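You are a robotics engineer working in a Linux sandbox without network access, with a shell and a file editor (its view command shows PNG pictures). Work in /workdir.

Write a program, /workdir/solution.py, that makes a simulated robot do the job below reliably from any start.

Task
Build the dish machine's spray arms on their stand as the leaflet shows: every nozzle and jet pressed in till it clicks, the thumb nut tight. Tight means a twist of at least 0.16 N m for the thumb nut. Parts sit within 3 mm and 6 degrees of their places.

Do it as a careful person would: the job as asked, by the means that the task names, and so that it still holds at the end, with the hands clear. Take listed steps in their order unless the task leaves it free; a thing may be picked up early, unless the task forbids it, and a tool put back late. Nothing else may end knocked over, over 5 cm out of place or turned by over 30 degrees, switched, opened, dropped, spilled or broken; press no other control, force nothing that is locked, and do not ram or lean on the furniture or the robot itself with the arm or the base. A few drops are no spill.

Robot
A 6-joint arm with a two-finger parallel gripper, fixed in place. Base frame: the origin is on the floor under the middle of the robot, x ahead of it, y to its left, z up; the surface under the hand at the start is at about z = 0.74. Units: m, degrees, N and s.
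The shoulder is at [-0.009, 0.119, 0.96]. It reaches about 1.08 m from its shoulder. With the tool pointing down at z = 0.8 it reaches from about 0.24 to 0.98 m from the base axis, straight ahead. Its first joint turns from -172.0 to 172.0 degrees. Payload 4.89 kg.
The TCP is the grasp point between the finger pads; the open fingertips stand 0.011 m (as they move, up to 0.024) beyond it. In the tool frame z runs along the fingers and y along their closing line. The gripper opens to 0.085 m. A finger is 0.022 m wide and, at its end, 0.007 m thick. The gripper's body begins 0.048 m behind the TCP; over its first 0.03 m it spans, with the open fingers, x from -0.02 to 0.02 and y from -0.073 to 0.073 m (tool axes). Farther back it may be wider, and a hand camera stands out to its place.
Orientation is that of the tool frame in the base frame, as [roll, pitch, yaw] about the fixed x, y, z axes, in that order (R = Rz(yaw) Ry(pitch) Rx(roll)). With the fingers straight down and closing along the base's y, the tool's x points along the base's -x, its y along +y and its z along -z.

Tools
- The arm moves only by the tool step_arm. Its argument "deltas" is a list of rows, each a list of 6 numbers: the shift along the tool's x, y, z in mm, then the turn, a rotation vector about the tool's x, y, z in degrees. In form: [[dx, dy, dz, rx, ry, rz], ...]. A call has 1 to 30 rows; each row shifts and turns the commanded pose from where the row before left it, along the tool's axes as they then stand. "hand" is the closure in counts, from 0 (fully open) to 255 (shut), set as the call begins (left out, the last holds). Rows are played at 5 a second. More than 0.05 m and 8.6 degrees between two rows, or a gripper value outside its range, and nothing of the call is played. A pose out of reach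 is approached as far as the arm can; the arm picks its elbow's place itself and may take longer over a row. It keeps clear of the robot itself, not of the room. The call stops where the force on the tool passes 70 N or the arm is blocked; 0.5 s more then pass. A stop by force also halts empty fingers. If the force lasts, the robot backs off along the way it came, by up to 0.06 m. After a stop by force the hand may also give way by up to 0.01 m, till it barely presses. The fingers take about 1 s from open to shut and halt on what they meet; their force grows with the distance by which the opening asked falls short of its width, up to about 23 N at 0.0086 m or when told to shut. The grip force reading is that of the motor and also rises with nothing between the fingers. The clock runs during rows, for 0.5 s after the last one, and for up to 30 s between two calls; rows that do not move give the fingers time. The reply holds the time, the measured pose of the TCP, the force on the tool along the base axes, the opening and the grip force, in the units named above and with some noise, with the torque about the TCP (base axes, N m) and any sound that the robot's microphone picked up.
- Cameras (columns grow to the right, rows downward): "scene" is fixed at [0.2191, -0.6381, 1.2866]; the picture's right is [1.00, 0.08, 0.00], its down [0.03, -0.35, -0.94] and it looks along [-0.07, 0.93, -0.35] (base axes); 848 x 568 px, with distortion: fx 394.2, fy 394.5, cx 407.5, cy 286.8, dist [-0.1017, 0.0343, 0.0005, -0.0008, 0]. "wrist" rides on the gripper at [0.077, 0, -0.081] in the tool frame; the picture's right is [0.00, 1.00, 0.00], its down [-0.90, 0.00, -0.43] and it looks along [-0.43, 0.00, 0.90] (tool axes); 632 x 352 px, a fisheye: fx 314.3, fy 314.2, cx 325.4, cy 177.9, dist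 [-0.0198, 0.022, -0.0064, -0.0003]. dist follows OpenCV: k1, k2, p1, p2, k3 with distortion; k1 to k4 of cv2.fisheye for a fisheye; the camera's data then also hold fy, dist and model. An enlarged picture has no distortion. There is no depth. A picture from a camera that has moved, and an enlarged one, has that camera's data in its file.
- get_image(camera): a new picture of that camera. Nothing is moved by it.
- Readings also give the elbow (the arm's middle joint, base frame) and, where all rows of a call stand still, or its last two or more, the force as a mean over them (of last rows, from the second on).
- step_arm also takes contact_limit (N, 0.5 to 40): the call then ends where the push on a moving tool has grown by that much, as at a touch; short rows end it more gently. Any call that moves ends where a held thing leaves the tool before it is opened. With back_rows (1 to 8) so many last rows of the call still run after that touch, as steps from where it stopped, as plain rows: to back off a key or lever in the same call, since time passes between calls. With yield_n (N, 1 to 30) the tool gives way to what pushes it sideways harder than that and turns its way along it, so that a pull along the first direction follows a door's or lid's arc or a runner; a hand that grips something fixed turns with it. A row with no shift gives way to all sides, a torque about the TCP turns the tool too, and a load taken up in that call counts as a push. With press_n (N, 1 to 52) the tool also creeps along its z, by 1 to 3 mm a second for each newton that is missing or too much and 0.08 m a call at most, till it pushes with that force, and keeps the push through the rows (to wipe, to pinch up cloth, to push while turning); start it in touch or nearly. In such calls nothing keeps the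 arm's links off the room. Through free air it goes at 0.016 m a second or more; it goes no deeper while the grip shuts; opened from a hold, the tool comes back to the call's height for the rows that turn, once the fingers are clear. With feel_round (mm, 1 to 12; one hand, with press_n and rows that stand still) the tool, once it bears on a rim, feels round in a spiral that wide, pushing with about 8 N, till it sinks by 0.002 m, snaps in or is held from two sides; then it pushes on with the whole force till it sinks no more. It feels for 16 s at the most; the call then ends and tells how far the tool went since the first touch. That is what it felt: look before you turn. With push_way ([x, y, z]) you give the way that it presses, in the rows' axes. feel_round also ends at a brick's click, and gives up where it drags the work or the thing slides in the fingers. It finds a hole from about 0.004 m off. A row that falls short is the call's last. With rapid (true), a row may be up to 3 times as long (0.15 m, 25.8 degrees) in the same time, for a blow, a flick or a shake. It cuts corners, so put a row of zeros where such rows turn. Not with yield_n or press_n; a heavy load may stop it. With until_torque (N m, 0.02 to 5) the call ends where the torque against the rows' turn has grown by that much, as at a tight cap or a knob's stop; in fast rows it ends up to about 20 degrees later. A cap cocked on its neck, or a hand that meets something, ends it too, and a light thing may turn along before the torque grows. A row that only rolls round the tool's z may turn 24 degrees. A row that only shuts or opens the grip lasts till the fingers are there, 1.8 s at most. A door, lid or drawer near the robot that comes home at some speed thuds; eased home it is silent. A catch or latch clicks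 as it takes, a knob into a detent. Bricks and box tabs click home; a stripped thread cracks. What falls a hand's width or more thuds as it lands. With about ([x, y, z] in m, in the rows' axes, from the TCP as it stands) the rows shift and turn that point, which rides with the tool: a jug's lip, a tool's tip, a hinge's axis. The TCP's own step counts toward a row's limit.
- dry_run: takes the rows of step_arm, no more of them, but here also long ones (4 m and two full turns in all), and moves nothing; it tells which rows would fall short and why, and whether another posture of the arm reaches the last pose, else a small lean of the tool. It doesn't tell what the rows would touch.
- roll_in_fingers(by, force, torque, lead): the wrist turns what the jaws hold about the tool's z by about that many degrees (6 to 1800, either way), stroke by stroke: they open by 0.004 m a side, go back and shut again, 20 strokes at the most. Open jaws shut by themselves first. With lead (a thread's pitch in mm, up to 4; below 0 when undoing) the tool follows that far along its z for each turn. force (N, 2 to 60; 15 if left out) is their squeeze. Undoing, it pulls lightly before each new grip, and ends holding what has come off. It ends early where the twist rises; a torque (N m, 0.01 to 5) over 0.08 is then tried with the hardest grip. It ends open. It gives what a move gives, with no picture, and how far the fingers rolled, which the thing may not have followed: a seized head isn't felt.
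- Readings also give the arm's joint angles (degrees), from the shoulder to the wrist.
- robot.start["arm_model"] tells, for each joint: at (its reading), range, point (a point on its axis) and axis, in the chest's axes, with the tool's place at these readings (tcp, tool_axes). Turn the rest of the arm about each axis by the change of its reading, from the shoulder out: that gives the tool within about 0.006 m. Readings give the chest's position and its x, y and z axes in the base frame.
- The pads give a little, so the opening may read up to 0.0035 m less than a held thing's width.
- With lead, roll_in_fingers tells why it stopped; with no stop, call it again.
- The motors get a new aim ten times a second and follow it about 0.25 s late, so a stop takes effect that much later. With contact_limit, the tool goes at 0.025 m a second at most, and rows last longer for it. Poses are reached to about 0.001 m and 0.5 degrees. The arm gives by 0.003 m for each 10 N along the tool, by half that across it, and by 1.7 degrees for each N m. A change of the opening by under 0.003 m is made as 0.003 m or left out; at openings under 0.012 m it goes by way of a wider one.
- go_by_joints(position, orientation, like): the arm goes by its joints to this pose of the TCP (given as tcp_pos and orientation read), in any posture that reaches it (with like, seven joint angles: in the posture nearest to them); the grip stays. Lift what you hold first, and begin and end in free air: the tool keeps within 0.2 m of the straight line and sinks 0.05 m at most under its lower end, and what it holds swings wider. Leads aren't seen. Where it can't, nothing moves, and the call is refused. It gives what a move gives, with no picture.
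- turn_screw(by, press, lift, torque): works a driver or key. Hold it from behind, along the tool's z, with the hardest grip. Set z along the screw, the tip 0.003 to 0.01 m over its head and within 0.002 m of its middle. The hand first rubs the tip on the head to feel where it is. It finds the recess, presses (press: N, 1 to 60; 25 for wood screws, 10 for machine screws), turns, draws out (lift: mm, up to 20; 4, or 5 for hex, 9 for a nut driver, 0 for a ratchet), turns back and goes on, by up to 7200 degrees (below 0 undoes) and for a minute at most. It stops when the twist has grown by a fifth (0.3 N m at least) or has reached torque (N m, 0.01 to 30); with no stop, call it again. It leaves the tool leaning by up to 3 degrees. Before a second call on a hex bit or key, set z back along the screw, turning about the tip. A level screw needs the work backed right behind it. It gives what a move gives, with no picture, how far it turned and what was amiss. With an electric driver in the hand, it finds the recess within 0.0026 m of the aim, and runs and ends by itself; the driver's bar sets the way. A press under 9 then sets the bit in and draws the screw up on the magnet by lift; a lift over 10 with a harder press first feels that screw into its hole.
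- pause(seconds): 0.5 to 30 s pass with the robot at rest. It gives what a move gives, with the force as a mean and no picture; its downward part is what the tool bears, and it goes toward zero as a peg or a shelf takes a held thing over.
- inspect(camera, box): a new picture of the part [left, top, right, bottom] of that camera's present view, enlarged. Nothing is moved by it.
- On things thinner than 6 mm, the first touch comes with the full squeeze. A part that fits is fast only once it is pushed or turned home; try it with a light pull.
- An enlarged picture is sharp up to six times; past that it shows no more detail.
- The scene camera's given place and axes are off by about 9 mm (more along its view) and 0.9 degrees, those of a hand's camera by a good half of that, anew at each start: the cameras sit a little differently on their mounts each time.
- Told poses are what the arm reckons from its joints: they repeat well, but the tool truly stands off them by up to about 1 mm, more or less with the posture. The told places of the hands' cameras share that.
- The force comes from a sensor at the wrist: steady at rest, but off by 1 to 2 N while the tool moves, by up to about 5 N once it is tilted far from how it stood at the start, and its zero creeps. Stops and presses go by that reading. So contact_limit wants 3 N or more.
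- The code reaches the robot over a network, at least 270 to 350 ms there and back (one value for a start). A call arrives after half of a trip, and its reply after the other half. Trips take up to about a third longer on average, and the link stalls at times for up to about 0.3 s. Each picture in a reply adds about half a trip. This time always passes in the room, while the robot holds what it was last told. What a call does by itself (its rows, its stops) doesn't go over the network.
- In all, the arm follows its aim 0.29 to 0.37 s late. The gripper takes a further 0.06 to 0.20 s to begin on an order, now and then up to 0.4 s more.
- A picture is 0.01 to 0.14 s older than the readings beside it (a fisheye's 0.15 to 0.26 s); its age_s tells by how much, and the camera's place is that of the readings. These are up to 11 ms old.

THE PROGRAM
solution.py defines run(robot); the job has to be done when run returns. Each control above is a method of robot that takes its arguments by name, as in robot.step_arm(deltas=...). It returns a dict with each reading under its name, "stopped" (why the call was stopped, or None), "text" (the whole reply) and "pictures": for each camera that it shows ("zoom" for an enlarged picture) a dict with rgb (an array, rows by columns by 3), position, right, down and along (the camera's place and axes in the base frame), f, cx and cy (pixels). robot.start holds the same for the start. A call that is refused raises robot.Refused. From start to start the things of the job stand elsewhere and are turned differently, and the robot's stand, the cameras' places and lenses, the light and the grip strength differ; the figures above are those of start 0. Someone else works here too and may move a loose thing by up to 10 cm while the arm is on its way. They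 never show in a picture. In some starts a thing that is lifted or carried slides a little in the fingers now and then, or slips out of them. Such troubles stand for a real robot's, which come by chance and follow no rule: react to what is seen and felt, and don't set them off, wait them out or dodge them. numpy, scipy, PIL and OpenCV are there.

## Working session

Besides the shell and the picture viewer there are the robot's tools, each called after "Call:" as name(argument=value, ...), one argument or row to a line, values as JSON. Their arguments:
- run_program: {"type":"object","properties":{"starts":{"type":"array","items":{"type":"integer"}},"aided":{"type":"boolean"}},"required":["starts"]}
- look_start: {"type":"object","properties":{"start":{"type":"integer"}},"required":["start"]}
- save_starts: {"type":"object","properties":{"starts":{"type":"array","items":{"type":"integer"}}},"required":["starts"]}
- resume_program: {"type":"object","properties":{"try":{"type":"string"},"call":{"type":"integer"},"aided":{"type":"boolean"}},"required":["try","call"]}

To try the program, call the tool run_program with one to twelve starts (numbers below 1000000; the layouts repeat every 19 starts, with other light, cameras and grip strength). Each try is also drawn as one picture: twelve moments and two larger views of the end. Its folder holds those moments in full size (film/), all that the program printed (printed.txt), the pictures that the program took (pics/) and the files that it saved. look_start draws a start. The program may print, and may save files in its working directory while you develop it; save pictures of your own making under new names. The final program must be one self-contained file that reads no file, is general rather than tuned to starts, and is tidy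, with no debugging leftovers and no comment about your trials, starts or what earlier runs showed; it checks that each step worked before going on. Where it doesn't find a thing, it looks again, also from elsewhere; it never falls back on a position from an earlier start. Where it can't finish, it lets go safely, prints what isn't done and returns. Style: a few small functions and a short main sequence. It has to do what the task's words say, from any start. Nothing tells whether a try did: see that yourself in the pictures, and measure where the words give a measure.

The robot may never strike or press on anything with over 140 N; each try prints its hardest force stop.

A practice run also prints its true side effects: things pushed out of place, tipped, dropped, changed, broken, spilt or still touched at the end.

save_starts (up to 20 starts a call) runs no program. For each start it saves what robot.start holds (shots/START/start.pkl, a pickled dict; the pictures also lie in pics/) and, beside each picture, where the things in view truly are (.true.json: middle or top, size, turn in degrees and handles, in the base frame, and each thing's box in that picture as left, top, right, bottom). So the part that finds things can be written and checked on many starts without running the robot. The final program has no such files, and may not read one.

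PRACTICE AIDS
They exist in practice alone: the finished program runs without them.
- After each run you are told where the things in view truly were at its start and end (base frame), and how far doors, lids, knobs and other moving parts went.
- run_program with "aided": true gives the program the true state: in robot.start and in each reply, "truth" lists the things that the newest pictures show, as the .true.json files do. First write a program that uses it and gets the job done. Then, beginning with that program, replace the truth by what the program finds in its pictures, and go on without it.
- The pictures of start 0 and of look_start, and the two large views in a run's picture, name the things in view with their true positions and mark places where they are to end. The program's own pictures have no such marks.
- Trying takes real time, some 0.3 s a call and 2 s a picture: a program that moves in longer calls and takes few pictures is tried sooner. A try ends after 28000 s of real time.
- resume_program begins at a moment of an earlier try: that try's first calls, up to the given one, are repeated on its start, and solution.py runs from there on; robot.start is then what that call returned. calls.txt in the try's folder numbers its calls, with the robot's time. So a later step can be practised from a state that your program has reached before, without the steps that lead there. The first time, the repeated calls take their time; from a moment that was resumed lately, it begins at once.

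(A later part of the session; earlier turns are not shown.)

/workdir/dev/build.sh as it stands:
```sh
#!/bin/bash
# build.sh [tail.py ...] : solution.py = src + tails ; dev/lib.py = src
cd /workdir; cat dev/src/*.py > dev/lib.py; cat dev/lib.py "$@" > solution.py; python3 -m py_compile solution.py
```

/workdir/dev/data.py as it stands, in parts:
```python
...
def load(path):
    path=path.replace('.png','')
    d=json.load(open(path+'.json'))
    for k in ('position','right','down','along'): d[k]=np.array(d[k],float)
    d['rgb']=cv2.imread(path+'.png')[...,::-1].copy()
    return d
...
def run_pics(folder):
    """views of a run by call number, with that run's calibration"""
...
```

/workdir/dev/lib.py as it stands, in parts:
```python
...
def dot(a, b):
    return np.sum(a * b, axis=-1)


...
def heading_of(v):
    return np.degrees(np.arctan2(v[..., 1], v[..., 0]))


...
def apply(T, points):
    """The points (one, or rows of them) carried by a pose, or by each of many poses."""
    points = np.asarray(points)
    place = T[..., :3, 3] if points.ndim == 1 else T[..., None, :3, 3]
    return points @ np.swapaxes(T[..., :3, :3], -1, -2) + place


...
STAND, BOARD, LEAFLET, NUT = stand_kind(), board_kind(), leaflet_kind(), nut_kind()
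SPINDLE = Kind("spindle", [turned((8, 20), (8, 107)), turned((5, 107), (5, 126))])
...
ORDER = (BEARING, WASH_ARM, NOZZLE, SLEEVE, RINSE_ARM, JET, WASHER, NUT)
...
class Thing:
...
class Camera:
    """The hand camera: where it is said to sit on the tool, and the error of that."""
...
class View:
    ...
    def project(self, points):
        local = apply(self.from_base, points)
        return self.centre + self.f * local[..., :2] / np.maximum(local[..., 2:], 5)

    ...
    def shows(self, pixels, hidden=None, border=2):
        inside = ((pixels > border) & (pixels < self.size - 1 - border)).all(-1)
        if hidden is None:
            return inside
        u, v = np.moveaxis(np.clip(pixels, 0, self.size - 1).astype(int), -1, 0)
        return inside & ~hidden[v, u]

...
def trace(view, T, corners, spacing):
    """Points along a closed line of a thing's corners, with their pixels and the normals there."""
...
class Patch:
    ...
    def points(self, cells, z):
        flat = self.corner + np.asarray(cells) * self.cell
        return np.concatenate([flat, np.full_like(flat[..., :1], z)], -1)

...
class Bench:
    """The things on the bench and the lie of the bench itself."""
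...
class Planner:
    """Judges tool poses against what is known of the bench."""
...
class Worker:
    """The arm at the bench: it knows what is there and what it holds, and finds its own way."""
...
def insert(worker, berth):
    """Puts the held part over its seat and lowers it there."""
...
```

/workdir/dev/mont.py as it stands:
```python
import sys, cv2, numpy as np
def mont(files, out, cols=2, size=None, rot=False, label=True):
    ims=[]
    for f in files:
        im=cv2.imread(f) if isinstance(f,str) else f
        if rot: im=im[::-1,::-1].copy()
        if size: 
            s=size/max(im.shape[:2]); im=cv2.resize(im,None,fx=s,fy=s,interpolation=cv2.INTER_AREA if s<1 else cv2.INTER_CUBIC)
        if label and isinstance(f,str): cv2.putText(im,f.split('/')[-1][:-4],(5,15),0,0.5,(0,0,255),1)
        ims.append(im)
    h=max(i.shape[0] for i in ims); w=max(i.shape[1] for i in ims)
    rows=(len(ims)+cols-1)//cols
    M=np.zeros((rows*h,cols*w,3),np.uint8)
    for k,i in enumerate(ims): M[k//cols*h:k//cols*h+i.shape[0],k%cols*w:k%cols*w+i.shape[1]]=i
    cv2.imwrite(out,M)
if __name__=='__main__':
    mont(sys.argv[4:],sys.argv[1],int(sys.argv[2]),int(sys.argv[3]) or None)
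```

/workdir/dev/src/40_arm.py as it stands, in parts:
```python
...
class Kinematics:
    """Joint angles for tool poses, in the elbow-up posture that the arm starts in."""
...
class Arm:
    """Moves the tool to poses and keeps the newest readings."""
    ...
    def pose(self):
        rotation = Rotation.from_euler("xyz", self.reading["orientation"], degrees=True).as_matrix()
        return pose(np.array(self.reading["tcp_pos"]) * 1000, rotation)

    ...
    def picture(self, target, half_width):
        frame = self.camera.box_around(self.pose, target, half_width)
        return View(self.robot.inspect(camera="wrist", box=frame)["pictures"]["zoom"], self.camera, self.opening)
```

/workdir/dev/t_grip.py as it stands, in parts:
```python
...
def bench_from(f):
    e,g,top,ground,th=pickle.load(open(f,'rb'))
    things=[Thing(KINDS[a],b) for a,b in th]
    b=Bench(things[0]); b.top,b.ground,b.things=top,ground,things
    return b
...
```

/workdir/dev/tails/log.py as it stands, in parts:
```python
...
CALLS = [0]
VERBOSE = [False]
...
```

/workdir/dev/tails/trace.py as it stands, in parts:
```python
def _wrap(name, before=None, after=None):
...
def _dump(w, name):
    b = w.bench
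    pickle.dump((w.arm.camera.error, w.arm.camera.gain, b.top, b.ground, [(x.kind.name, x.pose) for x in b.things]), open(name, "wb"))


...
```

```bash
cd /workdir && sed -n 1,100p runs/021_start0/printed.txt | cut -c1-170; echo; grep -v "measure_\|height_over\|press_home\|examine" runs/021_start5/printed.txt | head -80 | cut -c1-170
```

```text
[17] sweep 
[33] survey -> stand [579.9 368.3 741.3] cam [ -0.9   6.3 -13.9] [-0.8  0.1 -0.1] counts [1, 1, 1, 1, 6, 3, 1, 4, 1, 1] cpu 29
[35] examine -> wash nozzle [742.6 283.3 751.2] tilt 89 q0.80
[35] set_aside wash nozzle
[35] take lean 39T cost 3.0 room 6 cover 9.5
[37] measure_again -> wash nozzle [742.5 283.  751.9] tilt 88 q0.80
[42] measure_in_hand -> mid [-0.4  0.1 19.6] slant 125.3 skew 0.1 q1.00 w20.1
[45] measure_in_hand -> mid [ 0.9  0.1 17.5] slant 129.4 skew 0.0 q0.86 w19.5
     text: mean force: [-0.66, -2.1, -0.13] | joints allow a turn about the tool's z of: [30.0, -310.0] | heard: thud, thud
the spacer sleeve is no longer there
[55] examine -> thrust bearing [547.4 292.5 746.6] tilt 7 q0.95
[55] take lean 45T cost 2.0 room 10 cover 7.0
[57] measure_again -> thrust bearing [547.4 293.  748.3] tilt 8 q0.95
[62] measure_in_hand -> mid [-7.3 -0.1 16. ] slant 34.9 skew -0.9 q1.00 w34.3
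the thrust bearing cannot be put down the way it is held
[65] measure_in_hand -> mid [-7.4 -0.1 16.1] slant 35.3 skew -1.0 q1.00 w34.3
[71] height_over_seat -> thrust bearing None
[73] examine -> thrust bearing [395.2 376.6 746.4] tilt 5 q0.97
[73] take lean 32T cost 2.0 room 10 cover 8.0
[76] measure_again -> thrust bearing [394.9 376.5 745.5] tilt 6 q0.97
[81] measure_in_hand -> mid [-7.2  0.1 18.2] slant 43.1 skew -0.9 q0.95 w34.0
[84] measure_in_hand -> mid [-7.1 -0.  17.9] slant 42.5 skew -2.2 q0.93 w34.0
[88] sink -> left 0.5 at [584.9 361.6] track [ 0.9 -1.2]
[88] work_in -> True lean 42T off [ 0.9 -1.2  0.5] enough 5.0 F [ 1.5 -5.8  3.6]
[92] height_over_seat -> thrust bearing 0.1
[92] install -> DONE thrust bearing t 254 cpu 53
[94] examine -> wash arm [582.7 525.4 752.3] tilt 0 q0.00
[94] take lean 30T cost 1.4 room 10 cover 19.5
[97] measure_again -> wash arm [582.5 525.3 752.3] tilt 0 q0.00
[102] measure_in_hand -> mid [10.4 -0.1 22.2] slant 29.7 skew 0.3 q0.64 w36.0
[104] measure_in_hand -> mid [10.5 -0.  22.3] slant 30.0 skew 0.3 q0.61 w36.0
[107] sink -> left 1.5 at [565.9 381.9] track [ 0.3 -0.7]
[107] work_in -> True lean 30T off [ 0.3 -0.7  1.5] enough 5.0 F [-1.   2.5 -2.1]
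[111] height_over_seat -> wash arm 1.2
[111] install -> DONE wash arm t 303 cpu 56
[113] examine -> wash nozzle [828.6   7.3 751. ] tilt 90 q0.82
[113] take lean 23U cost 3.7 room 10 cover 9.0
[115] measure_again -> wash nozzle [828.6   7.2 751.4] tilt 91 q0.82
[120] measure_in_hand -> mid [-6.1  0.1 20. ] slant 66.5 skew -0.0 q1.00 w20.1
[122] measure_in_hand -> mid [-7.   0.1 19.6] slant 65.0 skew -0.7 q0.85 w19.1
[122] hole_shift -> [ 0.4 -0.6  0. ]
[127] sink -> left 4.1 at [545.3 419.1] track [0.4 1.2]
[127] work_in -> True lean 65T off [0.4 1.2 4.1] enough 5.5 F [-0.2  6.2  0.7]
[131] height_over_seat -> wash nozzle 6.0
[134]   push 20 {} moved [-0.2 -0.6 -3.4] z 832.7 F [-4.5 -1.6 20.8] 
[135] press_home -> ['snap']
[135] install -> DONE wash nozzle t 360 cpu 62
[137] examine -> wash nozzle [786.8 -48.2 751.1] tilt 80 q0.83
[137] take lean 28U cost 2.8 room 10 cover 9.5
[139] measure_again -> wash nozzle [786.8 -47.7 751.4] tilt 91 q0.83
[144] measure_in_hand -> mid [-1.   0.1 20.2] slant 51.8 skew -0.5 q0.98 w20.1
[146] measure_in_hand -> mid [-0.8  0.1 19.8] slant 51.5 skew -0.3 q0.86 w20.1
[146] hole_shift -> [ 0.6 -0.3  0. ]
[150] sink -> left 1.6 at [631.4 332.4] track [ 0.5 -0.3]
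[150] work_in -> True lean 51T off [ 0.5 -0.3  1.6] enough 2.4 F [1.8 0.9 3.9]
[154] height_over_seat -> wash nozzle 5.8
[157]   push 20 {} moved [ 1.2  0.1 -5.9] z 832.8 F [-1.5 -0.7 18.8] heard: snap
[158] press_home -> ['snap']
[158] install -> DONE wash nozzle t 419 cpu 67
[160] examine -> wash nozzle [637.5 153.  751.2] tilt 89 q0.86
[160] take lean 22U cost 3.7 room 10 cover 9.0
[162] measure_again -> wash nozzle [637.7 153.1 751.3] tilt 91 q0.86
[167] measure_in_hand -> mid [-6.8  0.1 19.9] slant 66.5 skew 0.3 q0.94 w20.1
[169] measure_in_hand -> mid [-6.6  0.1 19.6] slant 66.1 skew 0.2 q0.90 w20.1
[169] hole_shift -> [ 0.1 -0.   0. ]
[173] sink -> left 4.2 at [513.4 450.9] track [0.4 0.2]
[173] work_in -> True lean 66T off [0.4 0.2 4.2] enough 5.5 F [-0.4  5.5  1.2]
[177] height_over_seat -> wash nozzle 4.4
[180]   push 20 {} moved [ 0.1  0.3 -0.2] z 832.8 F [-0.9 -1.5 20.1] 
[181] press_home -> ['snap']
[181] install -> DONE wash nozzle t 474 cpu 72
the wash nozzle is no longer there
[186] height_over_seat -> wash nozzle None
the wash nozzle is no longer there
[189] sweep 
[207] height_over_seat -> wash nozzle None
[209] examine -> wash nozzle [755.  248.1 751.2] tilt 89 q0.88
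[209] set_aside wash nozzle
[209] take lean 39T cost 0.0 room 10 cover 9.5
[211] measure_again -> wash nozzle [755.6 248.1 748.6] tilt 89 q0.88
[216] measure_in_hand -> mid [ 0.5  0.1 19.1] slant 127.9 skew 0.6 q0.90 w19.5
[218] measure_in_hand -> mid [ 0.9  0.1 18.4] slant 127.8 skew 0.7 q0.90 w19.5
     text: mean force: [1.51, -3.57, -0.37] | joints allow a turn about the tool's z of: [130.0, -220.0] | heard: thud, thud, thud
the wash nozzle is no longer there
[227] height_over_seat -> wash nozzle None
[229] examine -> wash nozzle [903.5 279.4 751.1] tilt 92 q0.86
[229] set_aside wash nozzle
[229] take lean 28T cost 0.0 room 10 cover 10.5
[231] measure_again -> wash nozzle [903.5 278.9 752.6] tilt 90 q0.86
[236] measure_in_hand -> mid [-0.   0.1 19.6] slant 121.4 skew 0.3 q0.99 w19.1
[238] measure_in_hand -> mid [ 0.4  0.1 19.1] slant 120.9 skew 0.4 q0.97 w19.1
     text: mean force: [0.9, -2.74, -0.08] | joints allow a turn about the tool's z of: [100.0, -240.0] | heard: thud, thud
the wash nozzle is no longer there
[247] height_over_seat -> wash nozzle None
[253] sweep 
no loose wash nozzle was found
[327] sweep 
[341] height_over_seat -> wash nozzle None
[347] sweep 
no loose wash nozzle was found

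[17] sweep 
[33] survey -> stand [614.4 262.  741.1] cam [ 3.2  4.4 -1.1] [ 0.4 -0.5  0.5] counts [1, 1, 1, 1, 6, 1, 1, 4, 1, 2] cpu 27
[35] set_aside wash nozzle
[35] take lean 8T cost 0.3 room 10 cover 12.0
the wash nozzle is not where it was
[40] set_aside wash nozzle
[40] take lean 12T cost 0.3 room 10 cover 12.0
[55] set_aside wash nozzle
there is no room to grip the wash nozzle
[58] set_aside wash nozzle
there is no room to grip the wash nozzle
[61] set_aside wash nozzle
there is no room to grip the wash nozzle
[64] set_aside wash nozzle
there is no room to grip the wash nozzle
[67] take lean 33T cost 1.9 room 10 cover 7.5
the thrust bearing cannot be put down the way it is held
[86] take lean 41T cost 2.0 room 10 cover 8.0
the thrust bearing cannot be put down the way it is held
[100] sweep 
[120] take lean 34T cost 2.0 room 10 cover 8.0
the thrust bearing cannot be put down the way it is held
[141] take lean 43T cost 2.6 room 10 cover 6.5
[155] sink -> left 1.9 at [612.2 266.7] track [-0.6  0. ]
[155] work_in -> True lean 41T off [-0.6  0.   1.9] enough 5.0 F [ 1.5 -0.6  5. ]
[159] install -> DONE thrust bearing t 433 cpu 100
[161] take lean 30T cost 1.4 room 10 cover 19.5
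[174] sink -> left 1.2 at [600.4 276.2] track [ 0.6 -0.6]
[174] work_in -> True lean 30T off [ 0.6 -0.6  1.2] enough 5.0 F [-0.5  3.4  1.3]
[178] install -> DONE wash arm t 482 cpu 102
[180] take lean 23U cost 2.9 room 10 cover 10.0
[189] hole_shift -> [ 1.4 -1.7  0. ]
[192] sink -> left 8.1 at [565.1 300. ] track [ 0.2 -0.1]
[196] sink -> left 6.5 at [563.4 301.2] track [-0.8  0.6]
[199] sink -> left 8.2 at [564.7 299. ] track [ 0.8 -0.8]
[203] sink -> left 4.4 at [563.3 300.8] track [-0.6  0.7]
[203] work_in -> True lean 58T off [-1.6  0.7  4.4] enough 4.9 F [0.  0.9 0.1]
[210]   push 20 {} moved [ 0.   0.5 -6. ] z 832.8 F [-5.1 -1.6 19.2] heard: snap
[211] install -> DONE wash nozzle t 557 cpu 107
[213] take lean 27U cost 3.3 room 10 cover 9.0
[222] hole_shift -> [-0.3 -0.4  0. ]
[225] sink -> left 8.0 at [664.5 222.1] track [0.4 0.1]
[228] sink -> left 7.6 at [663.7 221.5] track [ 0.3 -0.2]
[231] sink -> left 7.6 at [662.9 222.3] track [-0.5 -0.4]
[234] sink -> left 7.8 at [664.  223.3] track [0.1 0.3]
[239] sink -> left 3.2 at [665.6 221.6] track [0.7 0.6]
[239] work_in -> True lean 59T off [ 1.5 -0.4  3.2] enough 4.1 F [-0.4 -0.1 -0.9]
[246]   push 20 {} moved [ 0.3  0.2 -5.8] z 832.6 F [-2.2 -0.7 19.5] heard: snap
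[247] install -> DONE wash nozzle t 637 cpu 111
[249] take lean 24U cost 3.5 room 10 cover 9.5
[258] hole_shift -> [ 0.4 -0.3  0. ]
[261] sink -> left 8.2 at [532.5 333.2] track [ 0.3 -0.3]
[266] sink -> left 3.5 at [531.3 333.9] track [-0.4 -0.1]
[266] work_in -> True lean 58T off [-0.9  0.4  3.5] enough 4.9 F [0.2 0.5 0.9]
[273]   push 20 {} moved [ 0.2  0.  -5.1] z 832.8 F [-4.4 -1.8 20.6] heard: snap
[274] install -> DONE wash nozzle t 698 cpu 115
[276] set_aside wash nozzle
[276] take lean 5U cost 1.4 room 10 cover 8.5
the fingers met something over the wash nozzle
[285] set_aside wash nozzle
[285] take lean 3U cost 14.0 room 10 cover 4.0
[301] take lean 23U cost 2.8 room 10 cover 9.0
[312] hole_shift -> [-0.1 -0.2  0. ]
[315] sink -> left 9.2 at [696.1 190.7] track [-0.3  0.3]
[319] sink -> left 4.7 at [697.5 189.9] track [0.6 0. ]
[319] work_in -> True lean 59T off [ 1.1 -0.5  4.7] enough 5.5 F [-0.6 -0.6 -0.7]
[326]   push 20 {} moved [ 0.5  0.3 -3. ] z 832.6 F [-3.5 -0.4 19.1] 
[327] install -> DONE wash nozzle t 832 cpu 125
[329] set_aside wash nozzle
there is no room to grip the wash nozzle
[334] set_aside wash nozzle
there is no room to grip the wash nozzle
[335] sweep 
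[355] set_aside wash nozzle
there is no room to grip the wash nozzle
[360] set_aside wash nozzle
there is no room to grip the wash nozzle
[365] set_aside wash nozzle
there is no room to grip the wash nozzle
[366] sweep 
```

View /workdir/runs/021_start0/film.png

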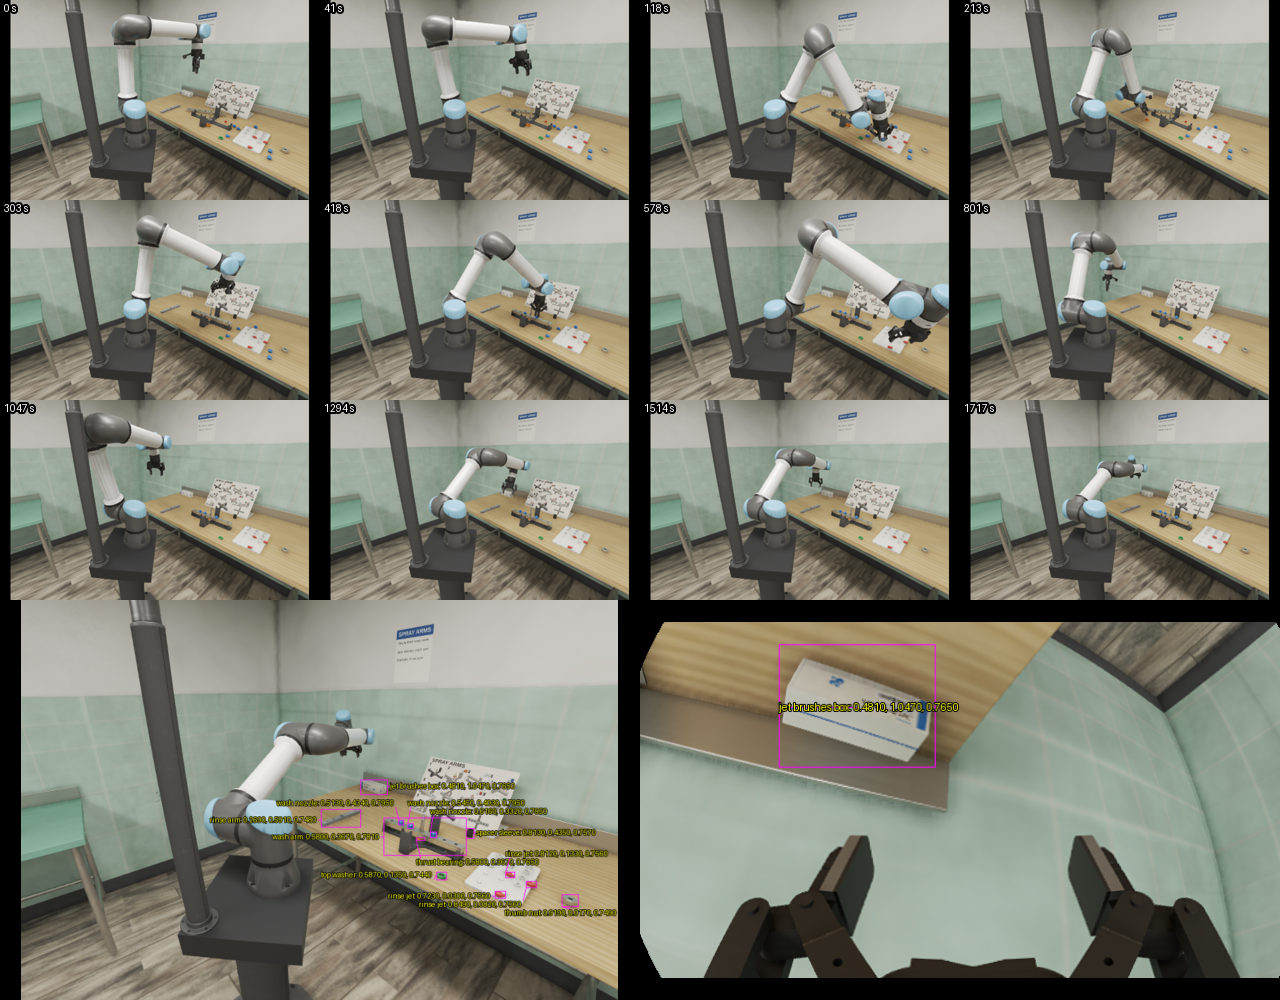

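```bash
cd /workdir && cat >> dev/tails/trace.py <<'EOF'


_pic0 = Arm.picture
_W = []
_init = Worker.__init__


def _init2(self, robot):
    _init(self, robot)
    _W.append(self)


Worker.__init__ = _init2
_STATES = {}


def _state():
    w = _W[-1] if _W else None
    if w and w.bench:
        _STATES[CALLS[0]] = dict(things=[(x.kind.name, x.pose, x.seated) for x in w.bench.things], aim=w.arm.aim, opening=w.arm.opening,
                                 held=w.held and (w.held.kind.name, w.held.pose))
        pickle.dump(_STATES, open("states.pkl", "wb"))


_call1 = Arm.call


def _call2(self, control, **a):
    _state()
    return _call1(self, control, **a)


Arm.call = _call2
_wrap("lay_down", after=lambda r, w, b: f"{w.bench.things[-1].middle}")
EOF
cat > dev/tails/bare.py <<'EOF'


KINDS = {k.name: k for k in (STAND, SPINDLE, BOARD, LEAFLET, *ORDER)}


def load_worker(robot, folder, call):
    """The worker as it was after that call of an earlier try."""
    import os
    folder = "/workdir/runs/" + folder
    e, g, top, ground, th = pickle.load(open(folder + "/bench.pkl", "rb"))
    state = dict(things=[(a, b, False) for a, b in th], held=None, aim=None)
    if os.path.exists(folder + "/states.pkl"):
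        states = pickle.load(open(folder + "/states.pkl", "rb"))
        state = states[min(k for k in states if k >= call)]
    start = pickle.load(open(f"/workdir/shots/{int(folder.split('start')[-1]) % 19}/start.pkl", "rb"))
    w = Worker.__new__(Worker)
    arm = w.arm = Arm.__new__(Arm)
    arm.robot, arm.reading, arm.heard = robot, robot.start, []
    arm.aim = arm.pose if state["aim"] is None else state["aim"]
    arm.kinematics = Kinematics(start)
    arm.camera = Camera(start, pose(np.array(start["tcp_pos"]) * 1000, Rotation.from_euler("xyz", start["orientation"], degrees=True).as_matrix()))
    arm.camera.error, arm.camera.gain = e, g
    things = [Thing(KINDS[a], b, c) for a, b, c in state["things"]]
    b = w.bench = Bench(things[0])
    b.top, b.ground, b.things = top, ground, things
    w.planner, w.rng = Planner(arm.kinematics, b), np.random.default_rng(0)
    w.held = state["held"] and Thing(KINDS[state["held"][0]], state["held"][1])
    CALLS[0] = call
    _W.append(w)
    _dump(w, "bench.pkl")
    return w
EOF
cat > dev/tails/exp.py <<'EOF'


def run(robot):
    w = load_worker(robot, "021_start0", 45)
    arm = w.arm
    VERBOSE[0] = True
    mid = apply(arm.pose, np.array([0, 0, 19.0]))
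    arm.picture(mid, 90)
    for t in range(5):
        robot.pause(seconds=0.5) if t else None
        arm.picture(mid, 90)
EOF
dev/build.sh dev/tails/log.py dev/tails/trace.py dev/tails/bare.py dev/tails/exp.py; sed -n 42,54p runs/021_start0/calls.txt; python3 dev/mont.py v/t1.png 3 500 runs/021_start0/o_045_hand.png runs/021_start0/o_218_hand.png runs/021_start0/o_238_hand.png
```

```text
42 111.2 s inspect
43 118.4 s step_arm
44 121.9 s step_arm
45 122.2 s inspect
46 125.0 s step_arm
47 128.4 s step_arm
48 130.1 s step_arm
49 131.6 s step_arm
50 143.3 s step_arm
51 144.9 s step_arm
52 145.2 s inspect
53 147.1 s step_arm
54 158.4 s step_arm
```

Call:
resume_program(
  try="021_start0",
  call=48,
)

```text
start 0: the program ran to its end; ended at 138 s after 10 calls; force stops 0; side effects: wa nozzle0 on the floor; picture: runs/022_start0/film.png
truly, at the start (base frame, m): wash arm middle [0.582, 0.525, 0.751], turned -16.0 degrees; rinse arm middle [0.269, 0.591, 0.748], turned -135.0 degrees; thrust bearing middle [0.547, 0.293, 0.748], turned 2.0 degrees; spacer sleeve middle [0.813, 0.435, 0.757], turned 3.0 degrees; top washer middle [0.587, 0.135, 0.744], turned -27.0 degrees; wash nozzle middle [0.742, 0.285, 0.75], turned 115.0 degrees; wash nozzle middle [0.788, -0.046, 0.75], turned 56.0 degrees; wash nozzle middle [0.83, 0.009, 0.75], turned 51.0 degrees; wash nozzle middle [0.903, 0.276, 0.75], turned -95.0 degrees; wash nozzle middle [0.64, 0.152, 0.75], turned -23.0 degrees; wash nozzle middle [0.756, 0.245, 0.75], turned -70.0 degrees; rinse jet middle [0.723, 0.03, 0.756], turned 62.0 degrees; rinse jet middle [0.704, 0.355, 0.748], turned -150.0 degrees; rinse jet middle [0.849, 0.082, 0.756], turned 56.0 degrees; rinse jet middle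 [0.812, 0.133, 0.756], turned -140.0 degrees; thumb nut middle [0.919, 0.017, 0.749], turned -94.0 degrees
truly, at the end (base frame, m): wash arm middle [0.582, 0.525, 0.751], turned -16.0 degrees; rinse arm middle [0.269, 0.591, 0.748], turned -135.0 degrees; spacer sleeve middle [0.813, 0.435, 0.757], turned 3.0 degrees; top washer middle [0.587, 0.135, 0.744], turned -27.0 degrees; wash nozzle middle [0.788, -0.046, 0.75], turned 56.0 degrees; wash nozzle middle [0.83, 0.009, 0.75], turned 51.0 degrees; wash nozzle middle [0.903, 0.276, 0.75], turned -95.0 degrees; wash nozzle middle [0.64, 0.152, 0.75], turned -23.0 degrees; wash nozzle middle [0.756, 0.245, 0.75], turned -70.0 degrees; rinse jet middle [0.723, 0.03, 0.756], turned 62.0 degrees; rinse jet middle [0.704, 0.355, 0.748], turned -150.0 degrees; rinse jet middle [0.849, 0.082, 0.756], turned 56.0 degrees; rinse jet middle [0.812, 0.133, 0.756], turned -140.0 degrees; thumb nut middle [0.919, 0.017, 0.749], turned -94.0 degrees; nozzle board middle [0.799, 0.141, 0.749], turned -45.0 degrees
```

View /workdir/v/t1.png

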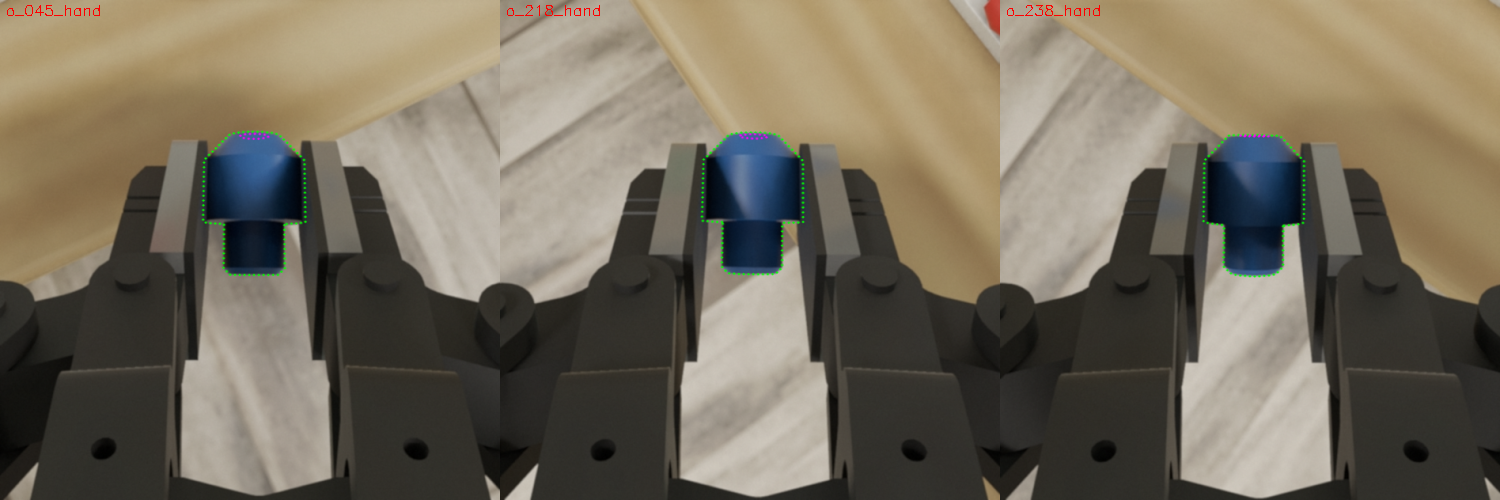

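```bash
cd /workdir && dev/build.sh && cat > dev/t_map.py <<'EOF'
import sys; sys.path.insert(0,'/workdir/dev')
from data import *
from t_grip import bench_from
ims=[]
for f in sys.argv[1:]:
    d,th=run_pics(f); vs=[v for c,v in d.items() if c<=33][1:]
    b=bench_from(f+'/bench.pkl')
    wood=b.patch.wood(vs,[],b.level)
    im=np.dstack([(wood*100+128)]*3).astype(np.uint8)
    c=cv2.findContours(b.top.astype(np.uint8),cv2.RETR_EXTERNAL,cv2.CHAIN_APPROX_SIMPLE)[0]; cv2.drawContours(im,c,-1,(0,0,255),1)
    ims.append(im[::-1])
mont(ims,'/workdir/v/t1.png',3,600)
EOF
python3 dev/t_map.py runs/021_start0 runs/021_start5 runs/016_start0
```

```text
(no output)
```

View /workdir/v/t1.png

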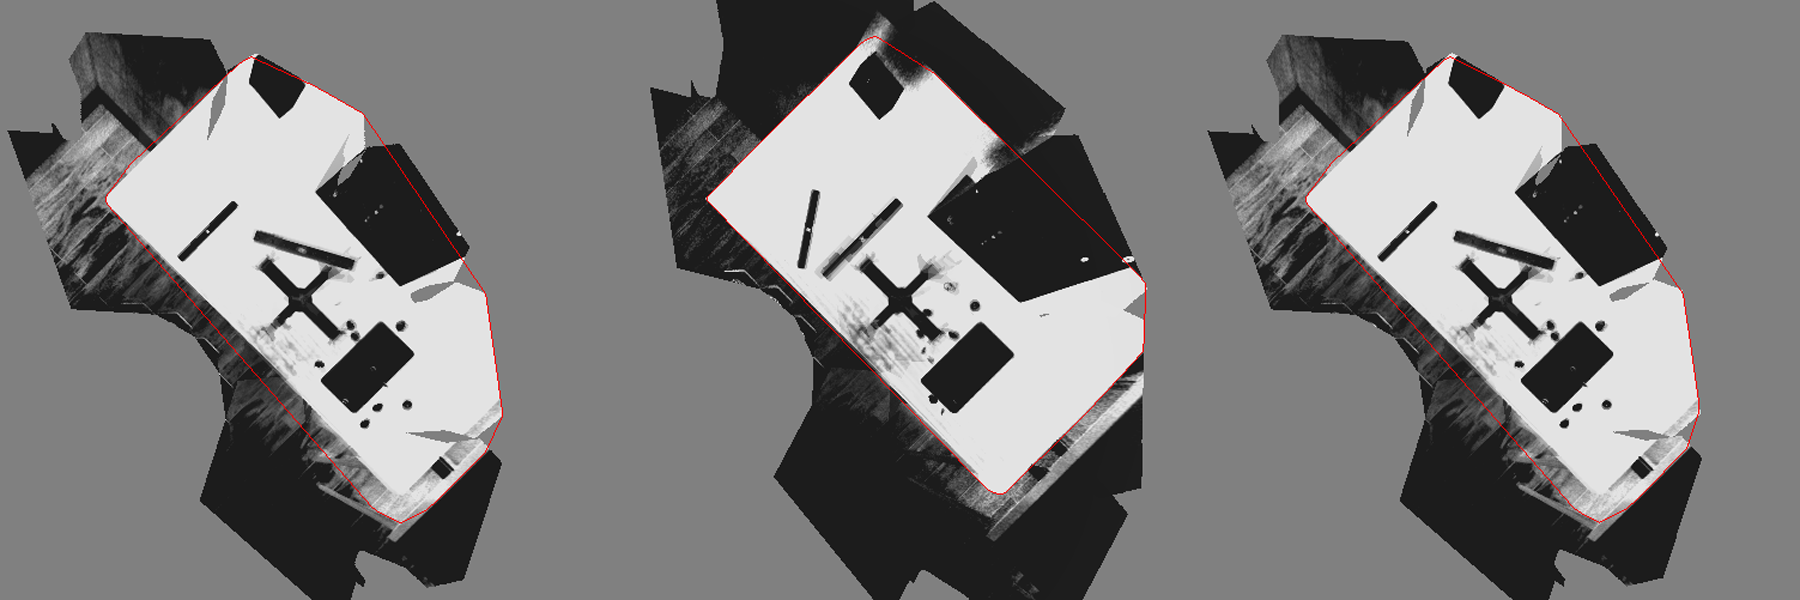

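```bash
cd /workdir
cat > dev/t_map.py <<'EOF'
import sys; sys.path.insert(0,'/workdir/dev')
from data import *
ims=[]
def folder(n): return '/workdir/runs/'+('009' if n==0 else '010' if n<10 else '011')+f'_start{n}'
sets=[(f,[v for c,v in run_pics(f)[0].items() if c<=33][1:]) for f in sys.argv[1:]]
for f,vs in sets:
    e,g,top,ground,th=pickle.load(open(f+'/bench.pkl','rb'))
    b=Bench(Thing(STAND,th[0][1]))
    pts=b.patch.points(np.indices((501,501))[::-1].transpose(1,2,0),b.level)
    tot=np.zeros((501,501,3)); W=np.zeros((501,501))
    for v in vs:
        px=v.project(pts).astype(np.float32); rays=pts-v.pose[:3,3]
        w=v.shows(px,v.hand)*(v.f*rays[...,2]/dot(rays,rays))**4
        tot+=w[...,None]*cv2.remap((v.rgb*g).astype(np.float32),px,None,cv2.INTER_LINEAR); W+=w
    rgb=tot/(W[...,None]+1e-6)
    y=np.log((rgb[...,1]+4)/(rgb[...,2]+4))
    ims+=[np.clip(rgb[::-1,:,::-1],0,255).astype(np.uint8),cv2.applyColorMap(np.clip(y*500,0,255).astype(np.uint8),cv2.COLORMAP_JET)[::-1]]
    print(f,heading_of(th[0][1][:3,0]),[heading_of(p[:3,0]).round() for k,p in th if k=='leaflet'])
mont(ims,'/workdir/v/t1.png',4,480)
EOF
python3 dev/t_map.py runs/021_start0 runs/021_start5 runs/014_start7 runs/014_start13 runs/014_start15
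```

```text
runs/021_start0 135.0442492354398 [np.float64(42.0)]
runs/021_start5 135.0040838828416 [np.float64(47.0)]
runs/014_start7 135.17330065554307 [np.float64(44.0)]
runs/014_start13 135.02130003631697 [np.float64(43.0)]
runs/014_start15 134.80917481599724 [np.float64(49.0)]
```

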